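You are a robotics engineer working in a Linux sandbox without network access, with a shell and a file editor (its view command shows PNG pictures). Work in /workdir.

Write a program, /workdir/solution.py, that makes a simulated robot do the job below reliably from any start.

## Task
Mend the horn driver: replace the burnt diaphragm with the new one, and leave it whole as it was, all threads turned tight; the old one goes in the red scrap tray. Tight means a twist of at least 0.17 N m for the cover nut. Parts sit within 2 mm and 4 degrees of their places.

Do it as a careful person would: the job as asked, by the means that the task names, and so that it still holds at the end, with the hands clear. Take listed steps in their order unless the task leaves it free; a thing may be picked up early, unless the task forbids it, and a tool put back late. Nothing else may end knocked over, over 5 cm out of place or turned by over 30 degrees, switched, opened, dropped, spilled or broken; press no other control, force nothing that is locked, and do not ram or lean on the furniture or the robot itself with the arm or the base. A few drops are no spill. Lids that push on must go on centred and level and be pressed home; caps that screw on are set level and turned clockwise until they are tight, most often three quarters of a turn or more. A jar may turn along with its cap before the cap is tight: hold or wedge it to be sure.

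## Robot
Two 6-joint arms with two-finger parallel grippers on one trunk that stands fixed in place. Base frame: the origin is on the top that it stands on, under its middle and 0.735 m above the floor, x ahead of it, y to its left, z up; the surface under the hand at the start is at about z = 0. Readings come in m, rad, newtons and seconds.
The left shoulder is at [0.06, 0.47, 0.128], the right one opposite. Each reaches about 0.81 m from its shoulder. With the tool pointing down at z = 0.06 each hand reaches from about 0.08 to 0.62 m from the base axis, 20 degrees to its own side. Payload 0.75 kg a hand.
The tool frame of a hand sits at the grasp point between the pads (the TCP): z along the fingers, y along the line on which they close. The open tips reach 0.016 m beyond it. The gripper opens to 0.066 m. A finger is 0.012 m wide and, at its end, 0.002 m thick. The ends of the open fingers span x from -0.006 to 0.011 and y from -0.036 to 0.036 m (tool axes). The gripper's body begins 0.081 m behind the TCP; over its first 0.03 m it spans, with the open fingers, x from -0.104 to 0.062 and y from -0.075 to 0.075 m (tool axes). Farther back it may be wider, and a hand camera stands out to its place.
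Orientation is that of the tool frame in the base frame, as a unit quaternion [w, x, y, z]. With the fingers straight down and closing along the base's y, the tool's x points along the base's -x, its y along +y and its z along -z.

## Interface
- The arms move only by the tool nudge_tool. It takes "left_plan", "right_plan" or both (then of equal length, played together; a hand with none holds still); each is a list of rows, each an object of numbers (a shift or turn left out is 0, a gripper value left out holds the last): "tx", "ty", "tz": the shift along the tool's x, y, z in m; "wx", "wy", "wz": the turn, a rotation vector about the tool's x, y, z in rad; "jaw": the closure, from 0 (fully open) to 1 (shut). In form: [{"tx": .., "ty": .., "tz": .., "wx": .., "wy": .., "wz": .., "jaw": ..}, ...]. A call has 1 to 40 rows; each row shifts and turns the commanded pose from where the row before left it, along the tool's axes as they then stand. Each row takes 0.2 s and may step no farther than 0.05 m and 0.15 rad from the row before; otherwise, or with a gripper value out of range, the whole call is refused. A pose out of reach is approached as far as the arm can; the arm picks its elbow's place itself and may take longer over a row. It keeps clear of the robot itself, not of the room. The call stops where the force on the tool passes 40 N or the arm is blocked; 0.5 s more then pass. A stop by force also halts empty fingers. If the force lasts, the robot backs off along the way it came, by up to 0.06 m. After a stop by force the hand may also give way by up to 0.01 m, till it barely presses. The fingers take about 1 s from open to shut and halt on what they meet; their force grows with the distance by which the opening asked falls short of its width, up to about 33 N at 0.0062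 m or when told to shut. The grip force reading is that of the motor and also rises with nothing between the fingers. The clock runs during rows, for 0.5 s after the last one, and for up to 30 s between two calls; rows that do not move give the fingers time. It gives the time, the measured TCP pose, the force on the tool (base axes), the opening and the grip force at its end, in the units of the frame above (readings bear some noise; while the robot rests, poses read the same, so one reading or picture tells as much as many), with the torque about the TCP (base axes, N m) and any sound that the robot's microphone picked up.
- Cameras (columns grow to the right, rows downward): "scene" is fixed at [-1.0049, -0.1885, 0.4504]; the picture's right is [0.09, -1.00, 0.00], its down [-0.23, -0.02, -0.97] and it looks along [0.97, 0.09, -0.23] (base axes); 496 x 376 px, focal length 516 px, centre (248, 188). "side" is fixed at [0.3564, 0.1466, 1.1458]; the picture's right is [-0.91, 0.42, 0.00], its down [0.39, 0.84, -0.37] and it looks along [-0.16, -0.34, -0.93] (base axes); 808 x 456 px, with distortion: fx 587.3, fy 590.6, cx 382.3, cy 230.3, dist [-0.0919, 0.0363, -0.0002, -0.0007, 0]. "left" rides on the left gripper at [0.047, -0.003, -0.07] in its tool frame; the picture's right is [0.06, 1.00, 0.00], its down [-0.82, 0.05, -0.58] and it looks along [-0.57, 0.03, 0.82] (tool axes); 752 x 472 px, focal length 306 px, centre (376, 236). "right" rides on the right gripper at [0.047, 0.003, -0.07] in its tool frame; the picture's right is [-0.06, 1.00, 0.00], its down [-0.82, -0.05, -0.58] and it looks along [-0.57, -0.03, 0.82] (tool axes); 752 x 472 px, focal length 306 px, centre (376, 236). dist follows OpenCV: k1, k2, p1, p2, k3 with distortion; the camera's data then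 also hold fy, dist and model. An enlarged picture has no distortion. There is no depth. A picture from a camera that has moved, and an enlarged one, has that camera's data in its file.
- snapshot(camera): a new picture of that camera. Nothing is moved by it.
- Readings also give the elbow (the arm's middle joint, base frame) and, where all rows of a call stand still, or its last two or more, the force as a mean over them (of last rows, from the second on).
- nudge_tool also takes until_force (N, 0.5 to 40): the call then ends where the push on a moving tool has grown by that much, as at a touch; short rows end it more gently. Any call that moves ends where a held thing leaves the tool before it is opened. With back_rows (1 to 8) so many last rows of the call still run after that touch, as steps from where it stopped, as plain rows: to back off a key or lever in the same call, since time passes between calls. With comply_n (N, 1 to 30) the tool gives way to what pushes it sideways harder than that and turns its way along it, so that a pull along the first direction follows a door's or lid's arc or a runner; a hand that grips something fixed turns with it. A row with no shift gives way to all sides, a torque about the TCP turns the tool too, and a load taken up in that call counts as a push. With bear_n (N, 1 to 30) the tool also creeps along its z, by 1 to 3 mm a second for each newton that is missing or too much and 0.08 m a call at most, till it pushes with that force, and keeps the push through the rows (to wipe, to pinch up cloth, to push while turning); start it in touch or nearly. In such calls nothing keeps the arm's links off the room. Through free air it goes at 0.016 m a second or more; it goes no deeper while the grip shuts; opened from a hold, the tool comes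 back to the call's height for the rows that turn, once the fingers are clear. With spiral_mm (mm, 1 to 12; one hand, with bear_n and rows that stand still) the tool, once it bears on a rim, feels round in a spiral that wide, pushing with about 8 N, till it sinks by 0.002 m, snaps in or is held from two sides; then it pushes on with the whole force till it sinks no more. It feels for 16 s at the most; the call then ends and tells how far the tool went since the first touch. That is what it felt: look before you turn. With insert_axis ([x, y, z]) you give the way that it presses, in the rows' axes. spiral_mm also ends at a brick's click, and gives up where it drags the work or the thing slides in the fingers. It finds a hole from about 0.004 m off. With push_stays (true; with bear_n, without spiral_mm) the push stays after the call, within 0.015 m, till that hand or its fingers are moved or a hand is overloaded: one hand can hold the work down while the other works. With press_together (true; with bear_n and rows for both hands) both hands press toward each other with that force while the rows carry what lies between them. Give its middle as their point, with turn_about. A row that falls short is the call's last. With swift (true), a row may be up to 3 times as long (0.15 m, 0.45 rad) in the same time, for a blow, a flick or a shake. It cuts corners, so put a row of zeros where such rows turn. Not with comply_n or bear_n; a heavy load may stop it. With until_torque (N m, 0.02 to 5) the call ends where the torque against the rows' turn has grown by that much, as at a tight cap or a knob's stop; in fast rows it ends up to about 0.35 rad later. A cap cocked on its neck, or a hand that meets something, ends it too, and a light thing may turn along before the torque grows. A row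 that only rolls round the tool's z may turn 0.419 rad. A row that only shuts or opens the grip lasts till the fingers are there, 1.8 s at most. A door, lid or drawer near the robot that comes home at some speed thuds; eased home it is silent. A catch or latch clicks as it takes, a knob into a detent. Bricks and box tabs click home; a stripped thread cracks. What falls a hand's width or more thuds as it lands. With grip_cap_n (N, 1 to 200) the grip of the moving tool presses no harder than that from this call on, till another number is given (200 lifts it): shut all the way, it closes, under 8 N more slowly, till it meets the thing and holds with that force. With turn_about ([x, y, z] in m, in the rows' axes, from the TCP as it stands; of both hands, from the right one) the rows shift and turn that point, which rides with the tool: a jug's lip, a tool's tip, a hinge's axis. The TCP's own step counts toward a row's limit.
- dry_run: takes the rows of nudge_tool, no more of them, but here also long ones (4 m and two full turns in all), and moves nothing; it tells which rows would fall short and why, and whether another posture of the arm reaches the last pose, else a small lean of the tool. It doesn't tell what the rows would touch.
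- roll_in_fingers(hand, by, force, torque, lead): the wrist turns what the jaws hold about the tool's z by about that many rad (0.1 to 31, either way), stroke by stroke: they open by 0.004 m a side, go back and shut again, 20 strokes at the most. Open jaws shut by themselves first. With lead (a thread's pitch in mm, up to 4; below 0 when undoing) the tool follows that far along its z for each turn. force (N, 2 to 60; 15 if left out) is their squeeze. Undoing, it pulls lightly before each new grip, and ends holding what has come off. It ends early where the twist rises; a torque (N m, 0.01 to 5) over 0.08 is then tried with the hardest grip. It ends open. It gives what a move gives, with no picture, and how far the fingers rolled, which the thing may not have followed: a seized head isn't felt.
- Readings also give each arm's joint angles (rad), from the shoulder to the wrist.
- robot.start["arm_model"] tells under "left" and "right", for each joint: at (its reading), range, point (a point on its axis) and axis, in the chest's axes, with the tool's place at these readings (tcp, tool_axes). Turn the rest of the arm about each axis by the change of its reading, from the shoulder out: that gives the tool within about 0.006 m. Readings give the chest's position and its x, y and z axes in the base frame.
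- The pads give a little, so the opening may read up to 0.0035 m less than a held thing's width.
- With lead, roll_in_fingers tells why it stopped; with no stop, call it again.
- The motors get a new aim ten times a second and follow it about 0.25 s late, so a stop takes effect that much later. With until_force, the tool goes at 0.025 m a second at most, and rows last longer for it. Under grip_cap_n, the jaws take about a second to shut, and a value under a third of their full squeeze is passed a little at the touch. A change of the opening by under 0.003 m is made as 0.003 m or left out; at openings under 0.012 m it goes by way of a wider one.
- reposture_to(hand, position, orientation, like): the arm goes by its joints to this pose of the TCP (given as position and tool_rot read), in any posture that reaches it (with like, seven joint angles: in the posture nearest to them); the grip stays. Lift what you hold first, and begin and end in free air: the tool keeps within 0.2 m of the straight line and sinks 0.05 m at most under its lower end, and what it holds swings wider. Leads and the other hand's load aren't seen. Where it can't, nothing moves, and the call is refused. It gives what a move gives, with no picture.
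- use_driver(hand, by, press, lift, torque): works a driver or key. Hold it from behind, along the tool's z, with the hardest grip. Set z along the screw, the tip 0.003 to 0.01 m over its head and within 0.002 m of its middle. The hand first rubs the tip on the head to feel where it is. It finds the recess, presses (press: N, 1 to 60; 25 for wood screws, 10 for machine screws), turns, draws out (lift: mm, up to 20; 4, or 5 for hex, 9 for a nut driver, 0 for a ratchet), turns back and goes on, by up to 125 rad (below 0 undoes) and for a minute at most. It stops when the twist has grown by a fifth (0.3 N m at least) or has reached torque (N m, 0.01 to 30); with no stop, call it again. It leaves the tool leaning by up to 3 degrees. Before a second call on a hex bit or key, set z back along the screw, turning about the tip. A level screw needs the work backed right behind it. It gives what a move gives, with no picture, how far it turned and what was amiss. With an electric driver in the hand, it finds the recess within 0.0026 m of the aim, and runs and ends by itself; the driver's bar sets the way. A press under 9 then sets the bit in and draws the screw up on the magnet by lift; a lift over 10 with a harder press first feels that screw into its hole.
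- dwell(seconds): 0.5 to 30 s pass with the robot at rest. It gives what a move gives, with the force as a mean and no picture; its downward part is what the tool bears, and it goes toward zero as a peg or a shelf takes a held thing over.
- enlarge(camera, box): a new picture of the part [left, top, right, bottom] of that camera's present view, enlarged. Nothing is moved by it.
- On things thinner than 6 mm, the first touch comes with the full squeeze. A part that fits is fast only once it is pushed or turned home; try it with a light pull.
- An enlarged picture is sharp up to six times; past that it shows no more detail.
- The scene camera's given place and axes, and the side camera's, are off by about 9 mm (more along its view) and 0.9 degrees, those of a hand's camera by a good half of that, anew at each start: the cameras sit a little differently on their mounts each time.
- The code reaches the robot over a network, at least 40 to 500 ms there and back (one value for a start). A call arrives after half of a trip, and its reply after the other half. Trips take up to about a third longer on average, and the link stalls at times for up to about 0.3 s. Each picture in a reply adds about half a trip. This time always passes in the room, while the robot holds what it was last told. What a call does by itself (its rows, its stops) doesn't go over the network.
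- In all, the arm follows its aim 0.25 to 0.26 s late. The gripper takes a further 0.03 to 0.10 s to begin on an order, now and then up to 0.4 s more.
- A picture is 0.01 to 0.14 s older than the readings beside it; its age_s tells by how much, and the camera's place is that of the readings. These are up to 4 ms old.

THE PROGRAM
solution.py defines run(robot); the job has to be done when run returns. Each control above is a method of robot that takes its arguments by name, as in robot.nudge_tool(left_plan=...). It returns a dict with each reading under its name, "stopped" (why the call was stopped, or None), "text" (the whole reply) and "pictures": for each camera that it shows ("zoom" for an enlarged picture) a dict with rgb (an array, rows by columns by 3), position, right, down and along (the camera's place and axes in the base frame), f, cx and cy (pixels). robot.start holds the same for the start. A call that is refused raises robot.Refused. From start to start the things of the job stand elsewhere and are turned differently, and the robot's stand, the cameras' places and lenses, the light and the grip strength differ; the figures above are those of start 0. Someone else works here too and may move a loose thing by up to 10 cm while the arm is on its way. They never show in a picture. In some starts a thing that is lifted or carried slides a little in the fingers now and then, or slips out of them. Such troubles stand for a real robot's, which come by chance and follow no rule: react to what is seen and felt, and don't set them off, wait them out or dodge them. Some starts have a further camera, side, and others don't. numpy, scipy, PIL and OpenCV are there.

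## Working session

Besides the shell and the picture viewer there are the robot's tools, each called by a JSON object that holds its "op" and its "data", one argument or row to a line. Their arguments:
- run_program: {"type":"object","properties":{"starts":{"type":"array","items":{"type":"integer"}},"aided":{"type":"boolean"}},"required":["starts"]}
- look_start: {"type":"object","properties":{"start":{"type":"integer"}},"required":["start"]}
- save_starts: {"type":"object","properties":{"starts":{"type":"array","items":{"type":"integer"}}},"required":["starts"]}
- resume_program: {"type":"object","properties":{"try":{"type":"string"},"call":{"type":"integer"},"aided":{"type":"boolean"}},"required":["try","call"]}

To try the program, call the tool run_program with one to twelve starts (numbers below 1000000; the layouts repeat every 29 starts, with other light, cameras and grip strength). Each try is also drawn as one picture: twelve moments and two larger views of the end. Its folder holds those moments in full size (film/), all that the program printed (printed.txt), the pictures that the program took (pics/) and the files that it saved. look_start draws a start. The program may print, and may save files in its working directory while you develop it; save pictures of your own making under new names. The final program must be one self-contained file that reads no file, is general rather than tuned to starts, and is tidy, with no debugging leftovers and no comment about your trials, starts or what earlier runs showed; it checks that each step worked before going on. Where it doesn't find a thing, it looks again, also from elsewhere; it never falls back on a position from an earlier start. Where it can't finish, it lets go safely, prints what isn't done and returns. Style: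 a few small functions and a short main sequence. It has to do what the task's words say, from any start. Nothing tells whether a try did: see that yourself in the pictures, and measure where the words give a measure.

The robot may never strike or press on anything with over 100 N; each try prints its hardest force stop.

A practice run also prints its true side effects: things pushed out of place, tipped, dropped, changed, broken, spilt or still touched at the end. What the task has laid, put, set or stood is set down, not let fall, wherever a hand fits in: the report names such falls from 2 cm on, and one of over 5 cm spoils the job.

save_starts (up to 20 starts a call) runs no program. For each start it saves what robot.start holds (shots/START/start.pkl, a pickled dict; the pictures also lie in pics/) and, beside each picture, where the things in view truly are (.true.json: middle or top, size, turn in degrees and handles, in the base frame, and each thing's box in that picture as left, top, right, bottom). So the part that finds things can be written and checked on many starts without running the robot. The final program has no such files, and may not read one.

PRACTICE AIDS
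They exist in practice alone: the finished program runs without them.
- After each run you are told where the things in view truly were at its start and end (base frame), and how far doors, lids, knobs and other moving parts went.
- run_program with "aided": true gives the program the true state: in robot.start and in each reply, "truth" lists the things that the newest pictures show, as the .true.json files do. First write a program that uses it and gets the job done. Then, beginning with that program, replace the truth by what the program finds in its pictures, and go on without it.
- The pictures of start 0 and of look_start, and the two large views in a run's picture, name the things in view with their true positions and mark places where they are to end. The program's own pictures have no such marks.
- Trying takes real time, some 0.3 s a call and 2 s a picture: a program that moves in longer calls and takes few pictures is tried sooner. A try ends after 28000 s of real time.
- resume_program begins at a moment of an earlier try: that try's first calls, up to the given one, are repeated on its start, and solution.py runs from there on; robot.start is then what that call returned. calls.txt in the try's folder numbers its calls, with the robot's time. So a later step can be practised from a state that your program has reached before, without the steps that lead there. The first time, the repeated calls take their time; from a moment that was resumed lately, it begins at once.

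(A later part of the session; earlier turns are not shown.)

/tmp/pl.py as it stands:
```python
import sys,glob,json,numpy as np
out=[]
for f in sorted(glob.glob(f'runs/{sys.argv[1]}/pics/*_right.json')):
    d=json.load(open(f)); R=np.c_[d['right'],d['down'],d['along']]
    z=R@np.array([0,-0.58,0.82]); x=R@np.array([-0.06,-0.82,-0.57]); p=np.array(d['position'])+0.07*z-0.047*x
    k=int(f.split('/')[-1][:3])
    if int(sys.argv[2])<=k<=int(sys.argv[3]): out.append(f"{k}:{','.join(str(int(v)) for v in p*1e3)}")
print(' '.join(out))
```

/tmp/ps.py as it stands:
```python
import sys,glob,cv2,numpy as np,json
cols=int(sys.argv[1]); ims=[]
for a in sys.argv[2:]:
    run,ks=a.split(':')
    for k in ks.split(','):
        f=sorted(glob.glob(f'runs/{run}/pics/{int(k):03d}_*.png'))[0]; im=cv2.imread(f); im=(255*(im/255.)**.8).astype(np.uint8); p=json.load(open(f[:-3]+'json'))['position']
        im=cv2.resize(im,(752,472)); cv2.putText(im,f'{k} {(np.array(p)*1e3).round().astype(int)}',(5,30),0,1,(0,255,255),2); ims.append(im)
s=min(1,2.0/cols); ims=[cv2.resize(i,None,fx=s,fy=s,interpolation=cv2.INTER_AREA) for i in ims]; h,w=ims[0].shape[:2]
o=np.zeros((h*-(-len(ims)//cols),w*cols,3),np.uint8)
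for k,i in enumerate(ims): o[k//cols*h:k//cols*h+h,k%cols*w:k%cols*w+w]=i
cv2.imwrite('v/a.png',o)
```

```bash
cd /workdir && cat > /tmp/ends.py <<'E'
import cv2,glob,sys,numpy as np
ims=[]
for d in sorted(glob.glob(f'runs/{sys.argv[1]}_start*')):
    im=cv2.imread(d+'/film.png'); im=cv2.resize(im[600:],(640,200),interpolation=cv2.INTER_AREA); cv2.putText(im,d.split('start')[1],(5,25),0,.9,(0,255,255),2); ims.append(im)
cv2.imwrite('v/e.png',np.vstack([np.hstack(ims[i:i+2]) for i in range(0,12,2)]))
E
python3 /tmp/ends.py 039; python3 /tmp/pl.py 039_start1043 90 470 | fold -w 220
```

```text
92:115,-39,92 97:113,-36,113 107:30,-147,49 113:31,-151,50 119:173,-105,133 122:174,-104,102 126:173,-106,85 131:171,-103,88 133:173,-103,89 136:172,-104,91 139:172,-103,88 142:172,-103,89 144:172,-103,89 147:172,-103,91
 149:172,-103,92 152:171,-102,92 154:172,-103,93 157:172,-104,94 166:176,-101,115 174:159,-206,51 180:157,-212,53 188:141,-74,123 191:142,-73,104 195:142,-72,85 200:140,-75,103 209:-64,-189,53 215:-66,-190,58 224:142,-73
,115 226:141,-72,95 232:141,-73,78 235:141,-77,95 242:297,-237,95 245:293,-234,59 251:286,-237,61 259:67,-232,63 261:66,-233,42 264:67,-232,25 267:67,-233,44 275:143,-67,124 278:143,-67,150 285:174,-56,127 290:175,-55,12
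8 292:175,-55,106 295:175,-56,86 299:175,-59,103 305:147,-68,103 307:146,-67,95 309:146,-69,92 311:145,-69,92 313:145,-69,87 315:146,-68,85 317:146,-69,80 320:145,-69,102 329:-65,-183,66 332:-64,-181,150 340:-106,-220,64
 345:-106,-221,63 348:-107,-219,43 350:-107,-219,25 353:-107,-220,43 360:137,-71,112 363:140,-74,105 365:142,-73,103 367:141,-75,103 369:141,-73,104 371:141,-73,99 373:142,-72,95 375:142,-73,90 378:141,-71,86 380:142,-71
,86 382:142,-71,85 386:141,-72,114 389:141,-73,106 391:141,-74,100 393:141,-73,99 395:141,-74,98 397:141,-73,98 399:141,-73,94 401:141,-73,88 403:141,-72,84 406:141,-73,106 415:27,-151,62 417:27,-153,39 421:28,-154,19 42
5:29,-152,38 431:113,-35,109 434:113,-37,98 436:113,-36,98 438:113,-37,97 440:112,-37,98 443:112,-37,92 446:114,-39,92 451:112,-36,91 453:112,-35,90 456:111,-37,88 458:112,-36,87 463:112,-37,90 465:112,-36,90 469:111,-37
,85
```

View /workdir/v/e.png

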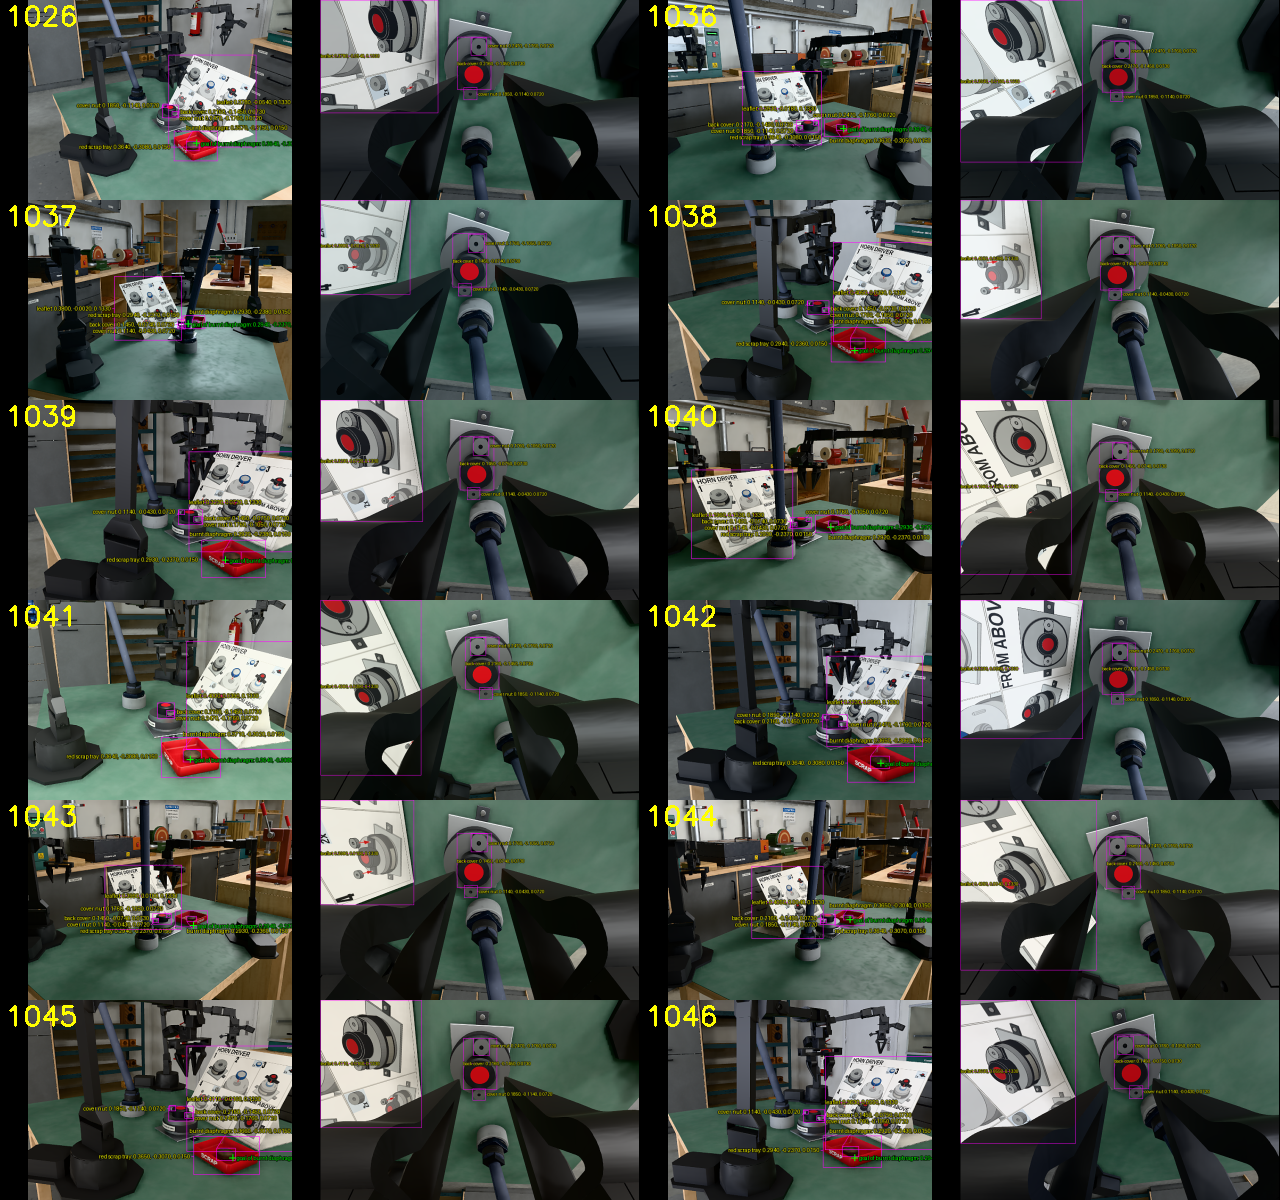

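{"op": "run_program", "data": {
  "starts": [1047,1048,1049,1050,1051,1052,1053,1054,1056,1057,1058,1059]
}}

```text
start 1047: the program ran to its end; ended at 1049 s after 713 calls; force stops 0; side effects: none; picture: runs/040_start1047/film.png
truly, at the start (base frame, m): new diaphragm middle [0.054, -0.098, 0.011], turned 47.0 degrees; back cover middle [0.216, -0.145, 0.073], turned -45.0 degrees; cover nut middle [0.185, -0.114, 0.072], turned -45.0 degrees; cover nut middle [0.247, -0.176, 0.072], turned -45.0 degrees; red scrap tray top [0.364, -0.308, 0.004], turned -45.0 degrees; red scrap tray middle [0.364, -0.308, 0.015], turned -45.0 degrees
truly, at the end (base frame, m): new diaphragm middle [0.216, -0.145, 0.064], turned 59.0 degrees; back cover middle [0.216, -0.145, 0.073], turned -45.0 degrees; cover nut middle [0.185, -0.114, 0.072], turned 9.0 degrees; cover nut middle [0.247, -0.176, 0.072], turned -146.0 degrees; burnt diaphragm middle [0.361, -0.312, 0.015], turned -135.0 degrees; red scrap tray top [0.364, -0.308, 0.004], turned -45.0 degrees; leaflet middle [0.406, 0.0, 0.133], turned -46.0 degrees; red scrap tray middle [0.364, -0.308, 0.015], turned -45.0 degrees
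the part slipped out
the part slipped out
The driver is mended.

start 1048: the program ran to its end; ended at 1143 s after 661 calls; force stops 0; side effects: none; picture: runs/040_start1048/film.png
truly, at the start (base frame, m): new diaphragm middle [0.02, -0.187, 0.011], turned -57.0 degrees; back cover middle [0.145, -0.074, 0.073], turned -45.0 degrees; cover nut middle [0.114, -0.043, 0.072], turned -45.0 degrees; cover nut middle [0.176, -0.105, 0.072], turned -45.0 degrees; red scrap tray top [0.293, -0.237, 0.004], turned -45.0 degrees; red scrap tray middle [0.293, -0.237, 0.015], turned -45.0 degrees; leaflet middle [0.29, 0.098, 0.133], turned -52.0 degrees
truly, at the end (base frame, m): new diaphragm middle [0.145, -0.074, 0.064], turned -146.0 degrees; back cover middle [0.145, -0.073, 0.073], turned -45.0 degrees; cover nut middle [0.114, -0.043, 0.072], turned -171.0 degrees; cover nut middle [0.176, -0.105, 0.072], turned -166.0 degrees; burnt diaphragm middle [0.291, -0.236, 0.015], turned -136.0 degrees; red scrap tray top [0.294, -0.237, 0.004], turned -45.0 degrees; leaflet middle [0.29, 0.098, 0.133], turned -52.0 degrees; red scrap tray middle [0.294, -0.237, 0.015], turned -45.0 degrees
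The driver is mended.

start 1049: the program ran to its end; ended at 1260 s after 672 calls; force stops 0; side effects: none; picture: runs/040_start1049/film.png
truly, at the start (base frame, m): new diaphragm middle [0.069, -0.08, 0.011], turned 102.0 degrees; back cover middle [0.216, -0.145, 0.073], turned -45.0 degrees; cover nut middle [0.185, -0.114, 0.072], turned -45.0 degrees; cover nut middle [0.247, -0.176, 0.072], turned -45.0 degrees; red scrap tray top [0.364, -0.308, 0.004], turned -45.0 degrees; red scrap tray middle [0.364, -0.308, 0.015], turned -45.0 degrees; leaflet middle [0.424, 0.007, 0.133], turned -47.0 degrees
truly, at the end (base frame, m): new diaphragm middle [0.216, -0.145, 0.064], turned 112.0 degrees; back cover middle [0.216, -0.145, 0.073], turned -45.0 degrees; cover nut middle [0.185, -0.114, 0.072], turned -11.0 degrees; cover nut middle [0.247, -0.176, 0.072], turned -149.0 degrees; burnt diaphragm middle [0.366, -0.307, 0.015], turned -135.0 degrees; red scrap tray top [0.364, -0.308, 0.004], turned -45.0 degrees; red scrap tray middle [0.364, -0.308, 0.015], turned -45.0 degrees; leaflet middle [0.424, 0.007, 0.133], turned -47.0 degrees
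The driver is mended.

start 1050: the program ran to its end; ended at 1104 s after 683 calls; force stops 0; side effects: none; picture: runs/040_start1050/film.png
truly, at the start (base frame, m): new diaphragm middle [0.071, -0.105, 0.011], turned 69.0 degrees; back cover middle [0.216, -0.145, 0.073], turned -45.0 degrees; cover nut middle [0.185, -0.114, 0.072], turned -45.0 degrees; cover nut middle [0.247, -0.176, 0.072], turned -45.0 degrees; red scrap tray top [0.364, -0.308, 0.004], turned -45.0 degrees; red scrap tray middle [0.364, -0.308, 0.015], turned -45.0 degrees
truly, at the end (base frame, m): new diaphragm middle [0.215, -0.145, 0.064], turned 67.0 degrees; back cover middle [0.216, -0.145, 0.073], turned -45.0 degrees; cover nut middle [0.185, -0.114, 0.072], turned -168.0 degrees; cover nut middle [0.247, -0.176, 0.072], turned 160.0 degrees; burnt diaphragm middle [0.366, -0.306, 0.015], turned -135.0 degrees; red scrap tray top [0.365, -0.307, 0.004], turned -45.0 degrees; leaflet middle [0.439, -0.043, 0.133], turned -35.0 degrees; red scrap tray middle [0.365, -0.307, 0.015], turned -45.0 degrees
The driver is mended.

start 1051: the program ran to its end; ended at 1255 s after 712 calls; force stops 0; side effects: none; picture: runs/040_start1051/film.png
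truly, at the start (base frame, m): new diaphragm middle [0.018, -0.1, 0.011], turned -148.0 degrees; back cover middle [0.145, -0.074, 0.073], turned -45.0 degrees; cover nut middle [0.114, -0.043, 0.072], turned -45.0 degrees; cover nut middle [0.176, -0.105, 0.072], turned -45.0 degrees; red scrap tray top [0.293, -0.237, 0.004], turned -45.0 degrees; red scrap tray middle [0.293, -0.237, 0.015], turned -45.0 degrees
truly, at the end (base frame, m): new diaphragm middle [0.145, -0.074, 0.064], turned -160.0 degrees; back cover middle [0.145, -0.073, 0.073], turned -45.0 degrees; cover nut middle [0.114, -0.043, 0.072], turned 7.0 degrees; cover nut middle [0.176, -0.105, 0.072], turned -140.0 degrees; burnt diaphragm middle [0.292, -0.232, 0.015], turned -134.0 degrees; red scrap tray top [0.294, -0.236, 0.004], turned -45.0 degrees; leaflet middle [0.377, -0.011, 0.133], turned -54.0 degrees; red scrap tray middle [0.294, -0.236, 0.015], turned -45.0 degrees
the new diaphragm sits askew in the fingers
The driver is mended.

start 1052: the program ran to its end; ended at 1065 s after 658 calls; force stops 0; side effects: none; picture: runs/040_start1052/film.png
truly, at the start (base frame, m): new diaphragm middle [0.118, -0.027, 0.011], turned -136.0 degrees; back cover middle [0.216, -0.145, 0.073], turned -45.0 degrees; cover nut middle [0.185, -0.114, 0.072], turned -45.0 degrees; cover nut middle [0.247, -0.176, 0.072], turned -45.0 degrees; red scrap tray top [0.364, -0.308, 0.004], turned -45.0 degrees; red scrap tray middle [0.364, -0.308, 0.015], turned -45.0 degrees
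truly, at the end (base frame, m): new diaphragm middle [0.215, -0.145, 0.064], turned -166.0 degrees; back cover middle [0.216, -0.145, 0.073], turned -45.0 degrees; cover nut middle [0.185, -0.114, 0.072], turned 12.0 degrees; cover nut middle [0.247, -0.176, 0.072], turned -145.0 degrees; burnt diaphragm middle [0.364, -0.305, 0.015], turned -134.0 degrees; red scrap tray top [0.364, -0.308, 0.004], turned -45.0 degrees; red scrap tray middle [0.364, -0.308, 0.015], turned -45.0 degrees; leaflet middle [0.356, 0.068, 0.133], turned -49.0 degrees
The driver is mended.

start 1053: the program ran to its end; ended at 1088 s after 671 calls; force stops 0; side effects: none; picture: runs/040_start1053/film.png
truly, at the start (base frame, m): new diaphragm middle [0.132, -0.044, 0.011], turned 147.0 degrees; back cover middle [0.216, -0.145, 0.073], turned -45.0 degrees; cover nut middle [0.185, -0.114, 0.072], turned -45.0 degrees; cover nut middle [0.247, -0.176, 0.072], turned -45.0 degrees; red scrap tray top [0.364, -0.308, 0.004], turned -45.0 degrees; red scrap tray middle [0.364, -0.308, 0.015], turned -45.0 degrees; leaflet middle [0.361, 0.002, 0.133], turned -36.0 degrees
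truly, at the end (base frame, m): new diaphragm middle [0.216, -0.144, 0.064], turned 116.0 degrees; back cover middle [0.216, -0.145, 0.073], turned -45.0 degrees; cover nut middle [0.185, -0.114, 0.072], turned -57.0 degrees; cover nut middle [0.247, -0.176, 0.072], turned -147.0 degrees; burnt diaphragm middle [0.356, -0.314, 0.015], turned -135.0 degrees; red scrap tray top [0.365, -0.307, 0.004], turned -45.0 degrees; leaflet middle [0.361, 0.002, 0.133], turned -36.0 degrees; red scrap tray middle [0.365, -0.307, 0.015], turned -45.0 degrees
The driver is mended.

start 1054: the program ran to its end; ended at 1207 s after 677 calls; force stops 0; side effects: none; picture: runs/040_start1054/film.png
truly, at the start (base frame, m): new diaphragm middle [0.05, -0.104, 0.011], turned 60.0 degrees; back cover middle [0.216, -0.145, 0.073], turned -45.0 degrees; cover nut middle [0.185, -0.114, 0.072], turned -45.0 degrees; cover nut middle [0.247, -0.176, 0.072], turned -45.0 degrees; red scrap tray top [0.364, -0.308, 0.004], turned -45.0 degrees; red scrap tray middle [0.364, -0.308, 0.015], turned -45.0 degrees; leaflet middle [0.449, -0.037, 0.133], turned -43.0 degrees
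truly, at the end (base frame, m): new diaphragm middle [0.216, -0.145, 0.064], turned 61.0 degrees; back cover middle [0.216, -0.146, 0.073], turned -45.0 degrees; cover nut middle [0.185, -0.114, 0.072], turned 9.0 degrees; cover nut middle [0.247, -0.176, 0.072], turned -142.0 degrees; burnt diaphragm middle [0.365, -0.304, 0.015], turned -135.0 degrees; red scrap tray top [0.364, -0.307, 0.004], turned -45.0 degrees; leaflet middle [0.449, -0.037, 0.133], turned -43.0 degrees; red scrap tray middle [0.364, -0.307, 0.015], turned -45.0 degrees
The driver is mended.

start 1056: the program ran to its end; ended at 1313 s after 711 calls; force stops 0; side effects: none; picture: runs/040_start1056/film.png
truly, at the start (base frame, m): new diaphragm middle [0.044, -0.125, 0.011], turned -153.0 degrees; back cover middle [0.145, -0.074, 0.073], turned -45.0 degrees; cover nut middle [0.114, -0.043, 0.072], turned -45.0 degrees; cover nut middle [0.176, -0.105, 0.072], turned -45.0 degrees; red scrap tray top [0.293, -0.237, 0.004], turned -45.0 degrees; red scrap tray middle [0.293, -0.237, 0.015], turned -45.0 degrees; leaflet middle [0.398, 0.01, 0.133], turned -33.0 degrees
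truly, at the end (base frame, m): new diaphragm middle [0.145, -0.074, 0.064], turned -90.0 degrees; back cover middle [0.145, -0.074, 0.073], turned -45.0 degrees; cover nut middle [0.114, -0.043, 0.072], turned 36.0 degrees; cover nut middle [0.176, -0.105, 0.072], turned -147.0 degrees; burnt diaphragm middle [0.292, -0.233, 0.015], turned -135.0 degrees; red scrap tray top [0.294, -0.237, 0.004], turned -45.0 degrees; red scrap tray middle [0.294, -0.237, 0.015], turned -45.0 degrees; leaflet middle [0.398, 0.01, 0.133], turned -33.0 degrees
The driver is mended.

start 1057: the program ran to its end; ended at 1104 s after 652 calls; force stops 0; side effects: none; picture: runs/040_start1057/film.png
truly, at the start (base frame, m): new diaphragm middle [0.12, -0.029, 0.011], turned -67.0 degrees; back cover middle [0.216, -0.145, 0.073], turned -45.0 degrees; cover nut middle [0.185, -0.114, 0.072], turned -45.0 degrees; cover nut middle [0.247, -0.176, 0.072], turned -45.0 degrees; red scrap tray top [0.364, -0.308, 0.004], turned -45.0 degrees; red scrap tray middle [0.364, -0.308, 0.015], turned -45.0 degrees; leaflet middle [0.316, 0.092, 0.133], turned -58.0 degrees
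truly, at the end (base frame, m): new diaphragm middle [0.215, -0.145, 0.064], turned -109.0 degrees; back cover middle [0.216, -0.146, 0.073], turned -45.0 degrees; cover nut middle [0.185, -0.114, 0.072], turned 128.0 degrees; cover nut middle [0.247, -0.176, 0.072], turned 167.0 degrees; burnt diaphragm middle [0.364, -0.307, 0.015], turned -133.0 degrees; red scrap tray top [0.364, -0.308, 0.004], turned -45.0 degrees; red scrap tray middle [0.364, -0.308, 0.015], turned -45.0 degrees; leaflet middle [0.316, 0.092, 0.133], turned -58.0 degrees
The driver is mended.

start 1058: the program ran to its end; ended at 1139 s after 678 calls; force stops 0; side effects: none; picture: runs/040_start1058/film.png
truly, at the start (base frame, m): new diaphragm middle [0.089, -0.228, 0.011], turned -108.0 degrees; back cover middle [0.145, -0.074, 0.073], turned -45.0 degrees; cover nut middle [0.114, -0.043, 0.072], turned -45.0 degrees; cover nut middle [0.176, -0.105, 0.072], turned -45.0 degrees; red scrap tray top [0.293, -0.237, 0.004], turned -45.0 degrees; red scrap tray middle [0.293, -0.237, 0.015], turned -45.0 degrees; leaflet middle [0.289, 0.073, 0.133], turned -44.0 degrees
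truly, at the end (base frame, m): new diaphragm middle [0.145, -0.074, 0.064], turned 162.0 degrees; back cover middle [0.145, -0.075, 0.073], turned -45.0 degrees; cover nut middle [0.114, -0.043, 0.072], turned -170.0 degrees; cover nut middle [0.176, -0.105, 0.072], turned -169.0 degrees; burnt diaphragm middle [0.292, -0.236, 0.015], turned -135.0 degrees; red scrap tray top [0.293, -0.237, 0.004], turned -45.0 degrees; leaflet middle [0.289, 0.073, 0.133], turned -44.0 degrees; red scrap tray middle [0.293, -0.237, 0.015], turned -45.0 degrees
The driver is mended.

start 1059: the program ran to its end; ended at 1180 s after 663 calls; force stops 0; side effects: none; picture: runs/040_start1059/film.png
truly, at the start (base frame, m): new diaphragm middle [0.069, -0.112, 0.011], turned 42.0 degrees; back cover middle [0.216, -0.145, 0.073], turned -45.0 degrees; cover nut middle [0.185, -0.114, 0.072], turned -45.0 degrees; cover nut middle [0.247, -0.176, 0.072], turned -45.0 degrees; red scrap tray top [0.364, -0.308, 0.004], turned -45.0 degrees; red scrap tray middle [0.364, -0.308, 0.015], turned -45.0 degrees
truly, at the end (base frame, m): new diaphragm middle [0.215, -0.144, 0.064], turned -46.0 degrees; back cover middle [0.215, -0.144, 0.073], turned -45.0 degrees; cover nut middle [0.185, -0.114, 0.072], turned -14.0 degrees; cover nut middle [0.247, -0.176, 0.072], turned 166.0 degrees; burnt diaphragm middle [0.363, -0.311, 0.015], turned -137.0 degrees; red scrap tray top [0.364, -0.308, 0.004], turned -45.0 degrees; leaflet middle [0.369, -0.014, 0.133], turned -40.0 degrees; red scrap tray middle [0.364, -0.308, 0.015], turned -45.0 degrees
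The driver is mended.
```

```bash
cd /workdir && python3 /tmp/ends.py 040; python3 /tmp/pl.py 040_start1047 90 480 | fold -w 220; python3 /tmp/pl.py 040_start1051 240 340 | fold -w 220;  python3 /tmp/pl.py 039_start1044 240 340 | fold -w 220
```

```text
90:191,-112,92 93:191,-111,94 96:191,-112,94 101:188,-108,118 111:145,-25,52 117:147,-27,51 123:252,-179,135 126:252,-180,102 128:251,-179,87 133:248,-178,88 135:247,-178,88 138:247,-178,89 140:248,-179,91 143:248,-178,9
2 145:248,-178,93 150:248,-177,91 152:247,-177,92 155:247,-177,93 157:248,-177,93 160:248,-177,95 165:251,-177,120 174:230,-285,53 177:231,-284,150 185:229,-283,58 191:231,-283,62 193:232,-283,39 197:231,-284,21 200:232,
-284,42 207:230,-287,53 212:229,-287,55 219:217,-148,128 221:218,-146,103 227:217,-148,85 232:218,-149,103 241:217,-148,125 246:217,-148,125 248:218,-148,103 254:218,-148,86 258:217,-147,106 266:-4,-196,53 273:-4,-202,58
 283:218,-147,120 285:219,-148,98 290:217,-147,79 293:217,-147,100 302:371,-302,97 305:360,-310,59 310:359,-312,62 319:58,-98,65 321:59,-96,44 325:60,-95,27 328:60,-95,46 334:221,-142,102 336:221,-143,94 338:220,-142,90 
340:220,-142,90 342:220,-142,90 344:221,-142,90 346:221,-142,85 348:221,-142,81 352:222,-140,105 360:-5,-187,67 362:-2,-187,44 364:-3,-188,26 368:-3,-190,44 374:222,-144,113 376:222,-143,105 378:222,-143,105 381:221,-144
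,105 383:221,-144,106 385:222,-143,102 387:221,-143,99 389:222,-143,94 391:221,-143,88 393:222,-143,86 396:223,-141,110 404:149,-23,62 406:149,-23,39 408:149,-24,21 411:149,-24,35 417:188,-112,113 419:189,-111,102 421:18
8,-111,99 423:188,-110,95 425:188,-111,93 428:191,-112,92 433:189,-111,92 436:190,-111,92 438:190,-110,90 440:190,-110,89 447:188,-111,90 449:189,-110,89 451:189,-110,89 453:189,-111,88 473:191,-112,88
247:140,-79,121 250:141,-79,102 255:140,-80,82 262:140,-78,101 270:292,-248,100 273:288,-232,64 278:284,-234,61 289:25,-102,66 291:23,-103,48 295:20,-100,31 298:22,-101,48 311:89,-216,59 314:90,-214,30 317:94,-228,58 324
:87,-214,70 327:86,-217,45 330:86,-217,29 333:85,-217,47 339:143,-73,106
240:213,-150,99 245:213,-151,78 252:213,-150,98 260:362,-309,96 264:361,-306,61 269:359,-305,60 279:52,-97,62 281:50,-99,43 287:47,-96,27 292:47,-95,46 301:218,-147,104 313:67,-145,58 318:69,-159,55 324:66,-144,66 326:66
,-144,44 332:66,-145,26 335:66,-143,46
```

View /workdir/v/e.png

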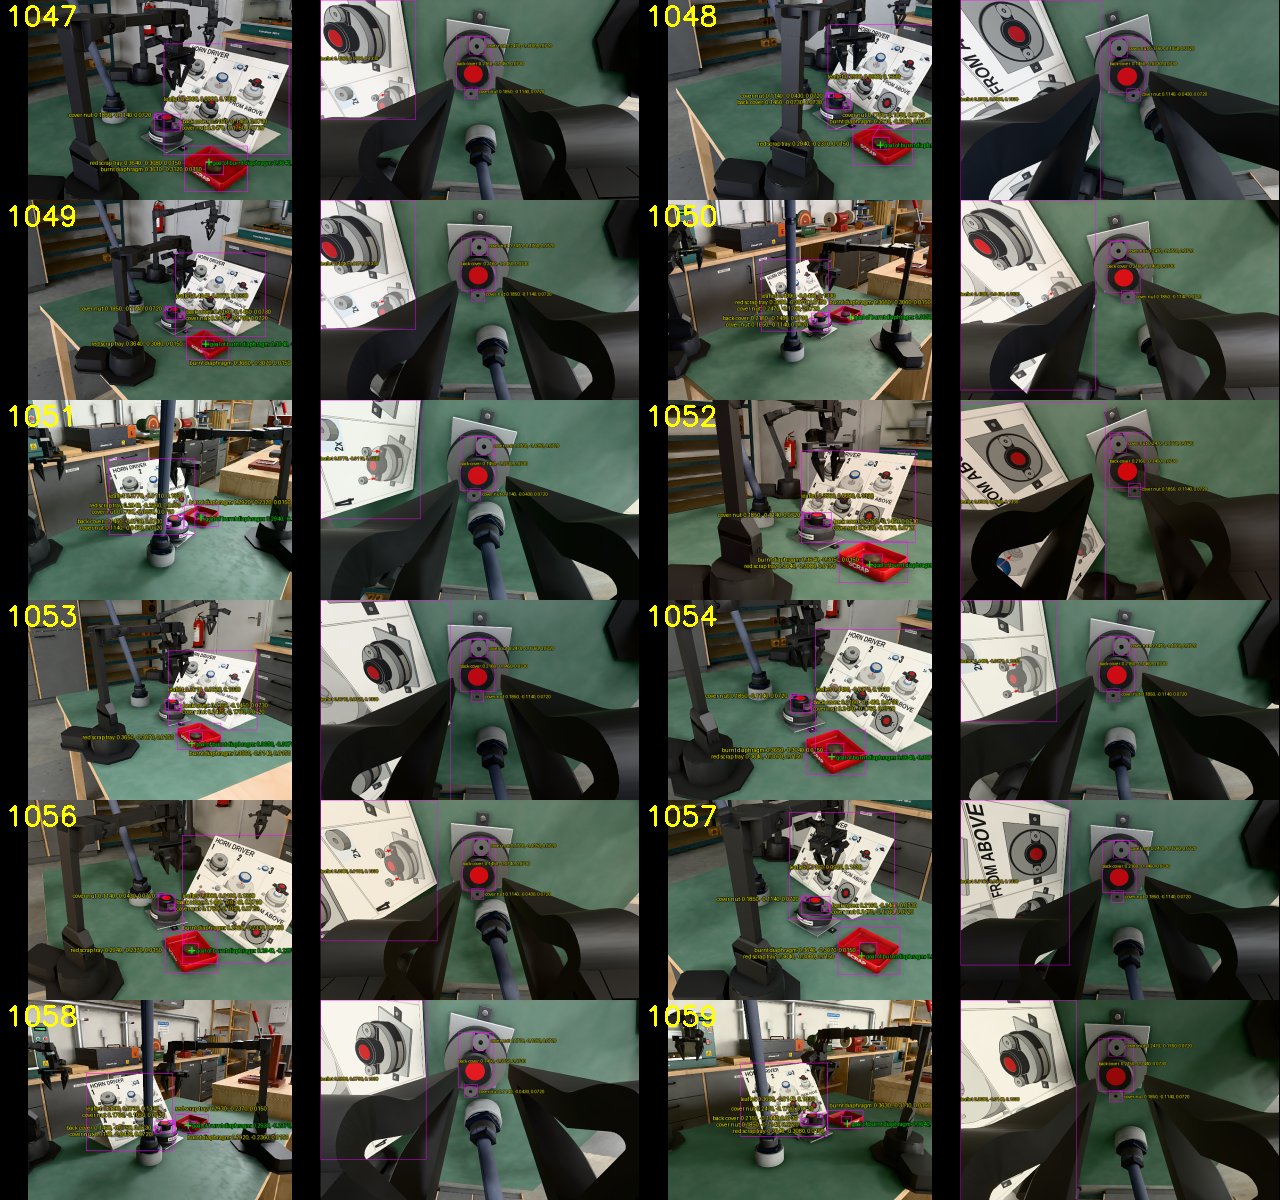

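{"op": "run_program", "data": {
  "starts": [1060,1061,1062,1063,1064,48213,150777,333901,512345,700019,864200,999331]
}}

```text
start 1060: the program ran to its end; ended at 996 s after 707 calls; force stops 0; side effects: none; picture: runs/041_start1060/film.png
truly, at the start (base frame, m): new diaphragm middle [0.095, -0.182, 0.011], turned 78.0 degrees; back cover middle [0.145, -0.074, 0.073], turned -45.0 degrees; cover nut middle [0.114, -0.043, 0.072], turned -45.0 degrees; cover nut middle [0.176, -0.105, 0.072], turned -45.0 degrees; red scrap tray top [0.293, -0.237, 0.004], turned -45.0 degrees; red scrap tray middle [0.293, -0.237, 0.015], turned -45.0 degrees
truly, at the end (base frame, m): new diaphragm middle [0.146, -0.073, 0.064], turned -13.0 degrees; back cover middle [-0.159, -0.152, 0.013], turned 114.0 degrees; cover nut middle [0.015, -0.149, 0.007], turned 19.0 degrees; cover nut middle [0.16, -0.205, 0.007], turned 8.0 degrees; burnt diaphragm middle [0.29, -0.245, 0.015], turned -136.0 degrees; red scrap tray top [0.294, -0.237, 0.004], turned -45.0 degrees
the part slipped out
the cover sits askew in the fingers
the part slipped out
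the cover sits askew in the fingers
the part slipped out
the cover sits askew in the fingers
the cover sits askew in the fingers
the cover sits askew in the fingers
the cover sits askew in the fingers
the cover sits askew in the fingers
the cover sits askew in the fingers
the cover sits askew in the fingers
the cover sits askew in the fingers
the cover sits askew in the fingers
Gave up, because every try with the cover went wrong. Not done: put the cover on, tighten the first nut, tighten the second nut.

start 1061: the program ran to its end; ended at 1298 s after 640 calls; force stops 0; side effects: none; picture: runs/041_start1061/film.png
truly, at the start (base frame, m): new diaphragm middle [0.102, -0.042, 0.011], turned -10.0 degrees; back cover middle [0.216, -0.145, 0.073], turned -45.0 degrees; cover nut middle [0.185, -0.114, 0.072], turned -45.0 degrees; cover nut middle [0.247, -0.176, 0.072], turned -45.0 degrees; red scrap tray top [0.364, -0.308, 0.004], turned -45.0 degrees; red scrap tray middle [0.364, -0.308, 0.015], turned -45.0 degrees
truly, at the end (base frame, m): new diaphragm middle [0.215, -0.145, 0.064], turned -39.0 degrees; back cover middle [0.216, -0.145, 0.073], turned -44.0 degrees; cover nut middle [0.185, -0.114, 0.072], turned 13.0 degrees; cover nut middle [0.247, -0.176, 0.072], turned -145.0 degrees; burnt diaphragm middle [0.366, -0.307, 0.015], turned -135.0 degrees; red scrap tray top [0.364, -0.307, 0.004], turned -45.0 degrees; leaflet middle [0.334, 0.018, 0.133], turned -39.0 degrees; red scrap tray middle [0.364, -0.307, 0.015], turned -45.0 degrees
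The driver is mended.

start 1062: the program ran to its end; ended at 1150 s after 810 calls; force stops 0; side effects: none; picture: runs/041_start1062/film.png
truly, at the start (base frame, m): new diaphragm middle [0.109, -0.026, 0.011], turned 1.0 degrees; back cover middle [0.216, -0.145, 0.073], turned -45.0 degrees; cover nut middle [0.185, -0.114, 0.072], turned -45.0 degrees; cover nut middle [0.247, -0.176, 0.072], turned -45.0 degrees; red scrap tray top [0.364, -0.308, 0.004], turned -45.0 degrees; red scrap tray middle [0.364, -0.308, 0.015], turned -45.0 degrees
truly, at the end (base frame, m): new diaphragm middle [0.216, -0.145, 0.064], turned -70.0 degrees; back cover middle [0.217, -0.145, 0.073], turned -45.0 degrees; cover nut middle [0.185, -0.114, 0.072], turned -142.0 degrees; cover nut middle [0.247, -0.176, 0.072], turned -167.0 degrees; burnt diaphragm middle [0.366, -0.305, 0.015], turned -134.0 degrees; red scrap tray top [0.365, -0.307, 0.004], turned -45.0 degrees; red scrap tray middle [0.365, -0.307, 0.015], turned -45.0 degrees; leaflet middle [0.456, -0.008, 0.133], turned -42.0 degrees
the new diaphragm sits askew in the fingers
The driver is mended.

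start 1063: the program ran to its end; ended at 1257 s after 666 calls; force stops 0; side effects: none; picture: runs/041_start1063/film.png
truly, at the start (base frame, m): new diaphragm middle [0.019, -0.139, 0.011], turned -87.0 degrees; back cover middle [0.216, -0.145, 0.073], turned -45.0 degrees; cover nut middle [0.185, -0.114, 0.072], turned -45.0 degrees; cover nut middle [0.247, -0.176, 0.072], turned -45.0 degrees; red scrap tray top [0.364, -0.308, 0.004], turned -45.0 degrees; red scrap tray middle [0.364, -0.308, 0.015], turned -45.0 degrees
truly, at the end (base frame, m): new diaphragm middle [0.216, -0.144, 0.064], turned -171.0 degrees; back cover middle [0.216, -0.145, 0.073], turned -45.0 degrees; cover nut middle [0.185, -0.114, 0.072], turned -56.0 degrees; cover nut middle [0.247, -0.176, 0.072], turned -172.0 degrees; burnt diaphragm middle [0.365, -0.305, 0.015], turned -134.0 degrees; red scrap tray top [0.364, -0.307, 0.004], turned -45.0 degrees; leaflet middle [0.368, 0.003, 0.133], turned -39.0 degrees; red scrap tray middle [0.364, -0.307, 0.015], turned -45.0 degrees
The driver is mended.

start 1064: the program ran to its end; ended at 1098 s after 699 calls; force stops 0; side effects: none; picture: runs/041_start1064/film.png
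truly, at the start (base frame, m): new diaphragm middle [0.072, -0.187, 0.011], turned 132.0 degrees; back cover middle [0.145, -0.074, 0.073], turned -45.0 degrees; cover nut middle [0.114, -0.043, 0.072], turned -45.0 degrees; cover nut middle [0.176, -0.105, 0.072], turned -45.0 degrees; red scrap tray top [0.293, -0.237, 0.004], turned -45.0 degrees; red scrap tray middle [0.293, -0.237, 0.015], turned -45.0 degrees
truly, at the end (base frame, m): new diaphragm middle [0.145, -0.074, 0.064], turned 44.0 degrees; back cover middle [0.145, -0.073, 0.073], turned -45.0 degrees; cover nut middle [0.114, -0.043, 0.072], turned -166.0 degrees; cover nut middle [0.176, -0.105, 0.072], turned -140.0 degrees; burnt diaphragm middle [0.293, -0.241, 0.015], turned -135.0 degrees; red scrap tray top [0.293, -0.237, 0.004], turned -45.0 degrees; red scrap tray middle [0.293, -0.237, 0.015], turned -45.0 degrees; leaflet middle [0.38, 0.04, 0.133], turned -43.0 degrees
The driver is mended.

start 48213: the program ran to its end; ended at 998 s after 650 calls; force stops 0; side effects: none; picture: runs/041_start48213/film.png
truly, at the start (base frame, m): new diaphragm middle [0.069, -0.112, 0.011], turned 42.0 degrees; back cover middle [0.216, -0.145, 0.073], turned -45.0 degrees; cover nut middle [0.185, -0.114, 0.072], turned -45.0 degrees; cover nut middle [0.247, -0.176, 0.072], turned -45.0 degrees; red scrap tray top [0.364, -0.308, 0.004], turned -45.0 degrees; red scrap tray middle [0.364, -0.308, 0.015], turned -45.0 degrees; leaflet middle [0.369, -0.014, 0.133], turned -40.0 degrees
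truly, at the end (base frame, m): new diaphragm middle [0.215, -0.145, 0.064], turned -34.0 degrees; back cover middle [0.216, -0.146, 0.073], turned -45.0 degrees; cover nut middle [0.185, -0.114, 0.072], turned 76.0 degrees; cover nut middle [0.247, -0.176, 0.072], turned -145.0 degrees; burnt diaphragm middle [0.363, -0.308, 0.015], turned -136.0 degrees; red scrap tray top [0.365, -0.307, 0.004], turned -45.0 degrees; leaflet middle [0.369, -0.014, 0.133], turned -40.0 degrees; red scrap tray middle [0.365, -0.307, 0.015], turned -45.0 degrees
The driver is mended.

start 150777: the program ran to its end; ended at 1526 s after 957 calls; force stops 0; side effects: none; picture: runs/041_start150777/film.png
truly, at the start (base frame, m): new diaphragm middle [0.071, -0.105, 0.011], turned 69.0 degrees; back cover middle [0.216, -0.145, 0.073], turned -45.0 degrees; cover nut middle [0.185, -0.114, 0.072], turned -45.0 degrees; cover nut middle [0.247, -0.176, 0.072], turned -45.0 degrees; red scrap tray top [0.364, -0.308, 0.004], turned -45.0 degrees; red scrap tray middle [0.364, -0.308, 0.015], turned -45.0 degrees; leaflet middle [0.439, -0.043, 0.133], turned -35.0 degrees
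truly, at the end (base frame, m): new diaphragm middle [0.216, -0.145, 0.064], turned 68.0 degrees; back cover middle [0.217, -0.145, 0.073], turned -45.0 degrees; cover nut middle [0.185, -0.114, 0.072], turned 31.0 degrees; cover nut middle [0.247, -0.176, 0.072], turned -55.0 degrees; burnt diaphragm middle [0.362, -0.304, 0.015], turned -136.0 degrees; red scrap tray top [0.361, -0.306, 0.004], turned -45.0 degrees; leaflet middle [0.439, -0.043, 0.133], turned -35.0 degrees; red scrap tray middle [0.361, -0.306, 0.015], turned -45.0 degrees
the part slipped out
the part slipped out
the part slipped out
the part slipped out
the second nut sits askew in the fingers
the second nut did not stay as it was put
the second nut sits askew in the fingers
the second nut did not stay as it was put
The driver is mended.

start 333901: the program ran to its end; ended at 1209 s after 749 calls; force stops 0; side effects: none; picture: runs/041_start333901/film.png
truly, at the start (base frame, m): new diaphragm middle [0.043, -0.188, 0.011], turned 131.0 degrees; back cover middle [0.145, -0.074, 0.073], turned -45.0 degrees; cover nut middle [0.114, -0.043, 0.072], turned -45.0 degrees; cover nut middle [0.176, -0.105, 0.072], turned -45.0 degrees; red scrap tray top [0.293, -0.237, 0.004], turned -45.0 degrees; red scrap tray middle [0.293, -0.237, 0.015], turned -45.0 degrees; leaflet middle [0.323, 0.072, 0.133], turned -43.0 degrees
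truly, at the end (base frame, m): new diaphragm middle [0.145, -0.075, 0.064], turned 41.0 degrees; back cover middle [0.145, -0.074, 0.073], turned -45.0 degrees; cover nut middle [0.114, -0.043, 0.072], turned 38.0 degrees; cover nut middle [0.176, -0.105, 0.072], turned -175.0 degrees; burnt diaphragm middle [0.294, -0.236, 0.015], turned -135.0 degrees; red scrap tray top [0.293, -0.237, 0.004], turned -45.0 degrees; leaflet middle [0.323, 0.072, 0.133], turned -43.0 degrees; red scrap tray middle [0.293, -0.237, 0.015], turned -45.0 degrees
The driver is mended.

start 512345: the program ran to its end; ended at 1166 s after 703 calls; force stops 0; side effects: none; picture: runs/041_start512345/film.png
truly, at the start (base frame, m): new diaphragm middle [0.096, -0.213, 0.011], turned 26.0 degrees; back cover middle [0.145, -0.074, 0.073], turned -45.0 degrees; cover nut middle [0.114, -0.043, 0.072], turned -45.0 degrees; cover nut middle [0.176, -0.105, 0.072], turned -45.0 degrees; red scrap tray top [0.293, -0.237, 0.004], turned -45.0 degrees; red scrap tray middle [0.293, -0.237, 0.015], turned -45.0 degrees
truly, at the end (base frame, m): new diaphragm middle [0.145, -0.074, 0.064], turned -58.0 degrees; back cover middle [0.145, -0.074, 0.073], turned -45.0 degrees; cover nut middle [0.114, -0.043, 0.072], turned 71.0 degrees; cover nut middle [0.176, -0.105, 0.072], turned -82.0 degrees; burnt diaphragm middle [0.293, -0.243, 0.015], turned -137.0 degrees; red scrap tray top [0.294, -0.237, 0.004], turned -45.0 degrees; leaflet middle [0.363, 0.055, 0.133], turned -49.0 degrees; red scrap tray middle [0.294, -0.237, 0.015], turned -45.0 degrees
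The driver is mended.

start 700019: the program ran to its end; ended at 1124 s after 731 calls; force stops 0; side effects: none; picture: runs/041_start700019/film.png
truly, at the start (base frame, m): new diaphragm middle [0.102, -0.042, 0.011], turned -10.0 degrees; back cover middle [0.216, -0.145, 0.073], turned -45.0 degrees; cover nut middle [0.185, -0.114, 0.072], turned -45.0 degrees; cover nut middle [0.247, -0.176, 0.072], turned -45.0 degrees; red scrap tray top [0.364, -0.308, 0.004], turned -45.0 degrees; red scrap tray middle [0.364, -0.308, 0.015], turned -45.0 degrees
truly, at the end (base frame, m): new diaphragm middle [0.215, -0.145, 0.064], turned -40.0 degrees; back cover middle [0.216, -0.145, 0.073], turned -45.0 degrees; cover nut middle [0.185, -0.114, 0.072], turned 100.0 degrees; cover nut middle [0.247, -0.176, 0.072], turned 170.0 degrees; burnt diaphragm middle [0.365, -0.307, 0.015], turned -135.0 degrees; red scrap tray top [0.364, -0.307, 0.004], turned -45.0 degrees; leaflet middle [0.334, 0.018, 0.133], turned -39.0 degrees; red scrap tray middle [0.364, -0.307, 0.015], turned -45.0 degrees
the part slipped out
the new diaphragm sits askew in the fingers
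The driver is mended.

start 864200: the program ran to its end; ended at 1067 s after 712 calls; force stops 0; side effects: none; picture: runs/041_start864200/film.png
truly, at the start (base frame, m): new diaphragm middle [0.043, -0.093, 0.011], turned -90.0 degrees; back cover middle [0.216, -0.145, 0.073], turned -45.0 degrees; cover nut middle [0.185, -0.114, 0.072], turned -45.0 degrees; cover nut middle [0.247, -0.176, 0.072], turned -45.0 degrees; red scrap tray top [0.364, -0.308, 0.004], turned -45.0 degrees; red scrap tray middle [0.364, -0.308, 0.015], turned -45.0 degrees
truly, at the end (base frame, m): new diaphragm middle [0.216, -0.145, 0.064], turned -99.0 degrees; back cover middle [0.216, -0.145, 0.073], turned -45.0 degrees; cover nut middle [0.185, -0.114, 0.072], turned -15.0 degrees; cover nut middle [0.247, -0.176, 0.072], turned 169.0 degrees; burnt diaphragm middle [0.365, -0.305, 0.015], turned -136.0 degrees; red scrap tray top [0.364, -0.308, 0.004], turned -45.0 degrees; leaflet middle [0.405, 0.004, 0.133], turned -39.0 degrees; red scrap tray middle [0.364, -0.308, 0.015], turned -45.0 degrees
the new diaphragm sits askew in the fingers
The driver is mended.

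start 999331: the program ran to its end; ended at 1076 s after 704 calls; force stops 0; side effects: none; picture: runs/041_start999331/film.png
truly, at the start (base frame, m): new diaphragm middle [0.072, -0.187, 0.011], turned 132.0 degrees; back cover middle [0.145, -0.074, 0.073], turned -45.0 degrees; cover nut middle [0.114, -0.043, 0.072], turned -45.0 degrees; cover nut middle [0.176, -0.105, 0.072], turned -45.0 degrees; red scrap tray top [0.293, -0.237, 0.004], turned -45.0 degrees; red scrap tray middle [0.293, -0.237, 0.015], turned -45.0 degrees
truly, at the end (base frame, m): new diaphragm middle [0.145, -0.074, 0.064], turned 36.0 degrees; back cover middle [0.145, -0.074, 0.073], turned -45.0 degrees; cover nut middle [0.114, -0.043, 0.072], turned -149.0 degrees; cover nut middle [0.176, -0.105, 0.072], turned 161.0 degrees; burnt diaphragm middle [0.295, -0.24, 0.015], turned -136.0 degrees; red scrap tray top [0.294, -0.237, 0.004], turned -45.0 degrees; red scrap tray middle [0.294, -0.237, 0.015], turned -45.0 degrees; leaflet middle [0.38, 0.04, 0.133], turned -43.0 degrees
The driver is mended.
```

```bash
cd /workdir && python3 /tmp/pl.py 041_start1060 170 999 | fold -w 220; tail -1 runs/041_start1060/calls.txt
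```

```text
170:162,-206,50 176:159,-209,51 183:147,-76,124 185:147,-75,105 190:146,-74,85 194:147,-74,104 203:38,-144,125 206:38,-144,150 220:89,-193,180 231:82,-159,58 238:72,-167,55 240:62,-158,36 246:57,-147,24 250:57,-146,44 26
3:1,-260,90 267:-38,-205,21 270:-58,-184,36 285:-43,-209,66 288:-43,-207,152 296:-109,-197,65 301:-108,-198,64 303:-112,-198,44 306:-111,-198,25 314:-111,-198,45 320:-113,-197,57 325:-112,-197,52 334:146,-70,119 337:146,
-75,93 342:146,-73,78 348:144,-76,97 356:303,-238,95 359:288,-242,62 365:286,-246,61 373:95,-178,65 375:94,-191,45 380:95,-191,27 387:93,-190,47 395:151,-68,102 397:149,-70,92 399:150,-70,87 401:150,-69,84 403:150,-69,81
 405:150,-69,80 408:151,-67,102 417:-115,-200,63 419:-113,-194,42 421:-114,-194,25 426:-114,-195,44 433:-113,-194,132 439:-120,-184,62 441:-118,-190,41 445:-117,-196,25 448:-118,-195,42 457:-120,-195,69 463:-124,-175,59 
465:-120,-183,40 470:-116,-191,23 474:-117,-192,39 481:-119,-188,66 484:-120,-186,25 487:-124,-173,46 496:-127,-169,62 499:-123,-176,41 504:-121,-184,24 510:-121,-186,43 519:-125,-183,66 522:-127,-182,25 525:-131,-170,46
 534:-134,-166,60 536:-129,-174,40 541:-127,-180,24 545:-128,-183,43 553:-129,-177,68 556:-132,-176,25 559:-135,-166,45 568:-140,-161,60 570:-136,-167,42 573:-132,-176,23 577:-134,-175,41 584:-136,-170,67 588:-137,-170,2
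4 591:-140,-159,45 598:-143,-156,57 600:-139,-162,42 604:-137,-169,24 610:-138,-170,42 617:-141,-166,66 620:-143,-165,25 623:-146,-154,47 631:-149,-150,58 633:-145,-157,42 638:-142,-166,22 642:-144,-166,41 649:-146,-161,
67 652:-147,-160,25 655:-151,-147,48 662:-152,-144,59 664:-148,-151,42 669:-146,-158,22 677:-146,-162,44 684:-144,-158,68 687:-146,-156,25 690:-149,-145,45 700:-152,-140,59 702:-149,-145,43 705:-146,-154,24 712:-147,-155
,40 720:-150,-152,67 723:-152,-150,25 726:-155,-138,47 733:-158,-135,57 735:-153,-142,41 738:-151,-149,24 742:-151,-150,41 748:-156,-147,66 751:-157,-145,25 754:-161,-134,47
707 996.4 s nudge_tool
```

```bash
cd /workdir && python3 /tmp/ps.py 4 041_start1060:206,250,267,288,314,325,426,433,448,457,470,474,481,484,487,504,510,522,738,742
```

```text
(no output)
```

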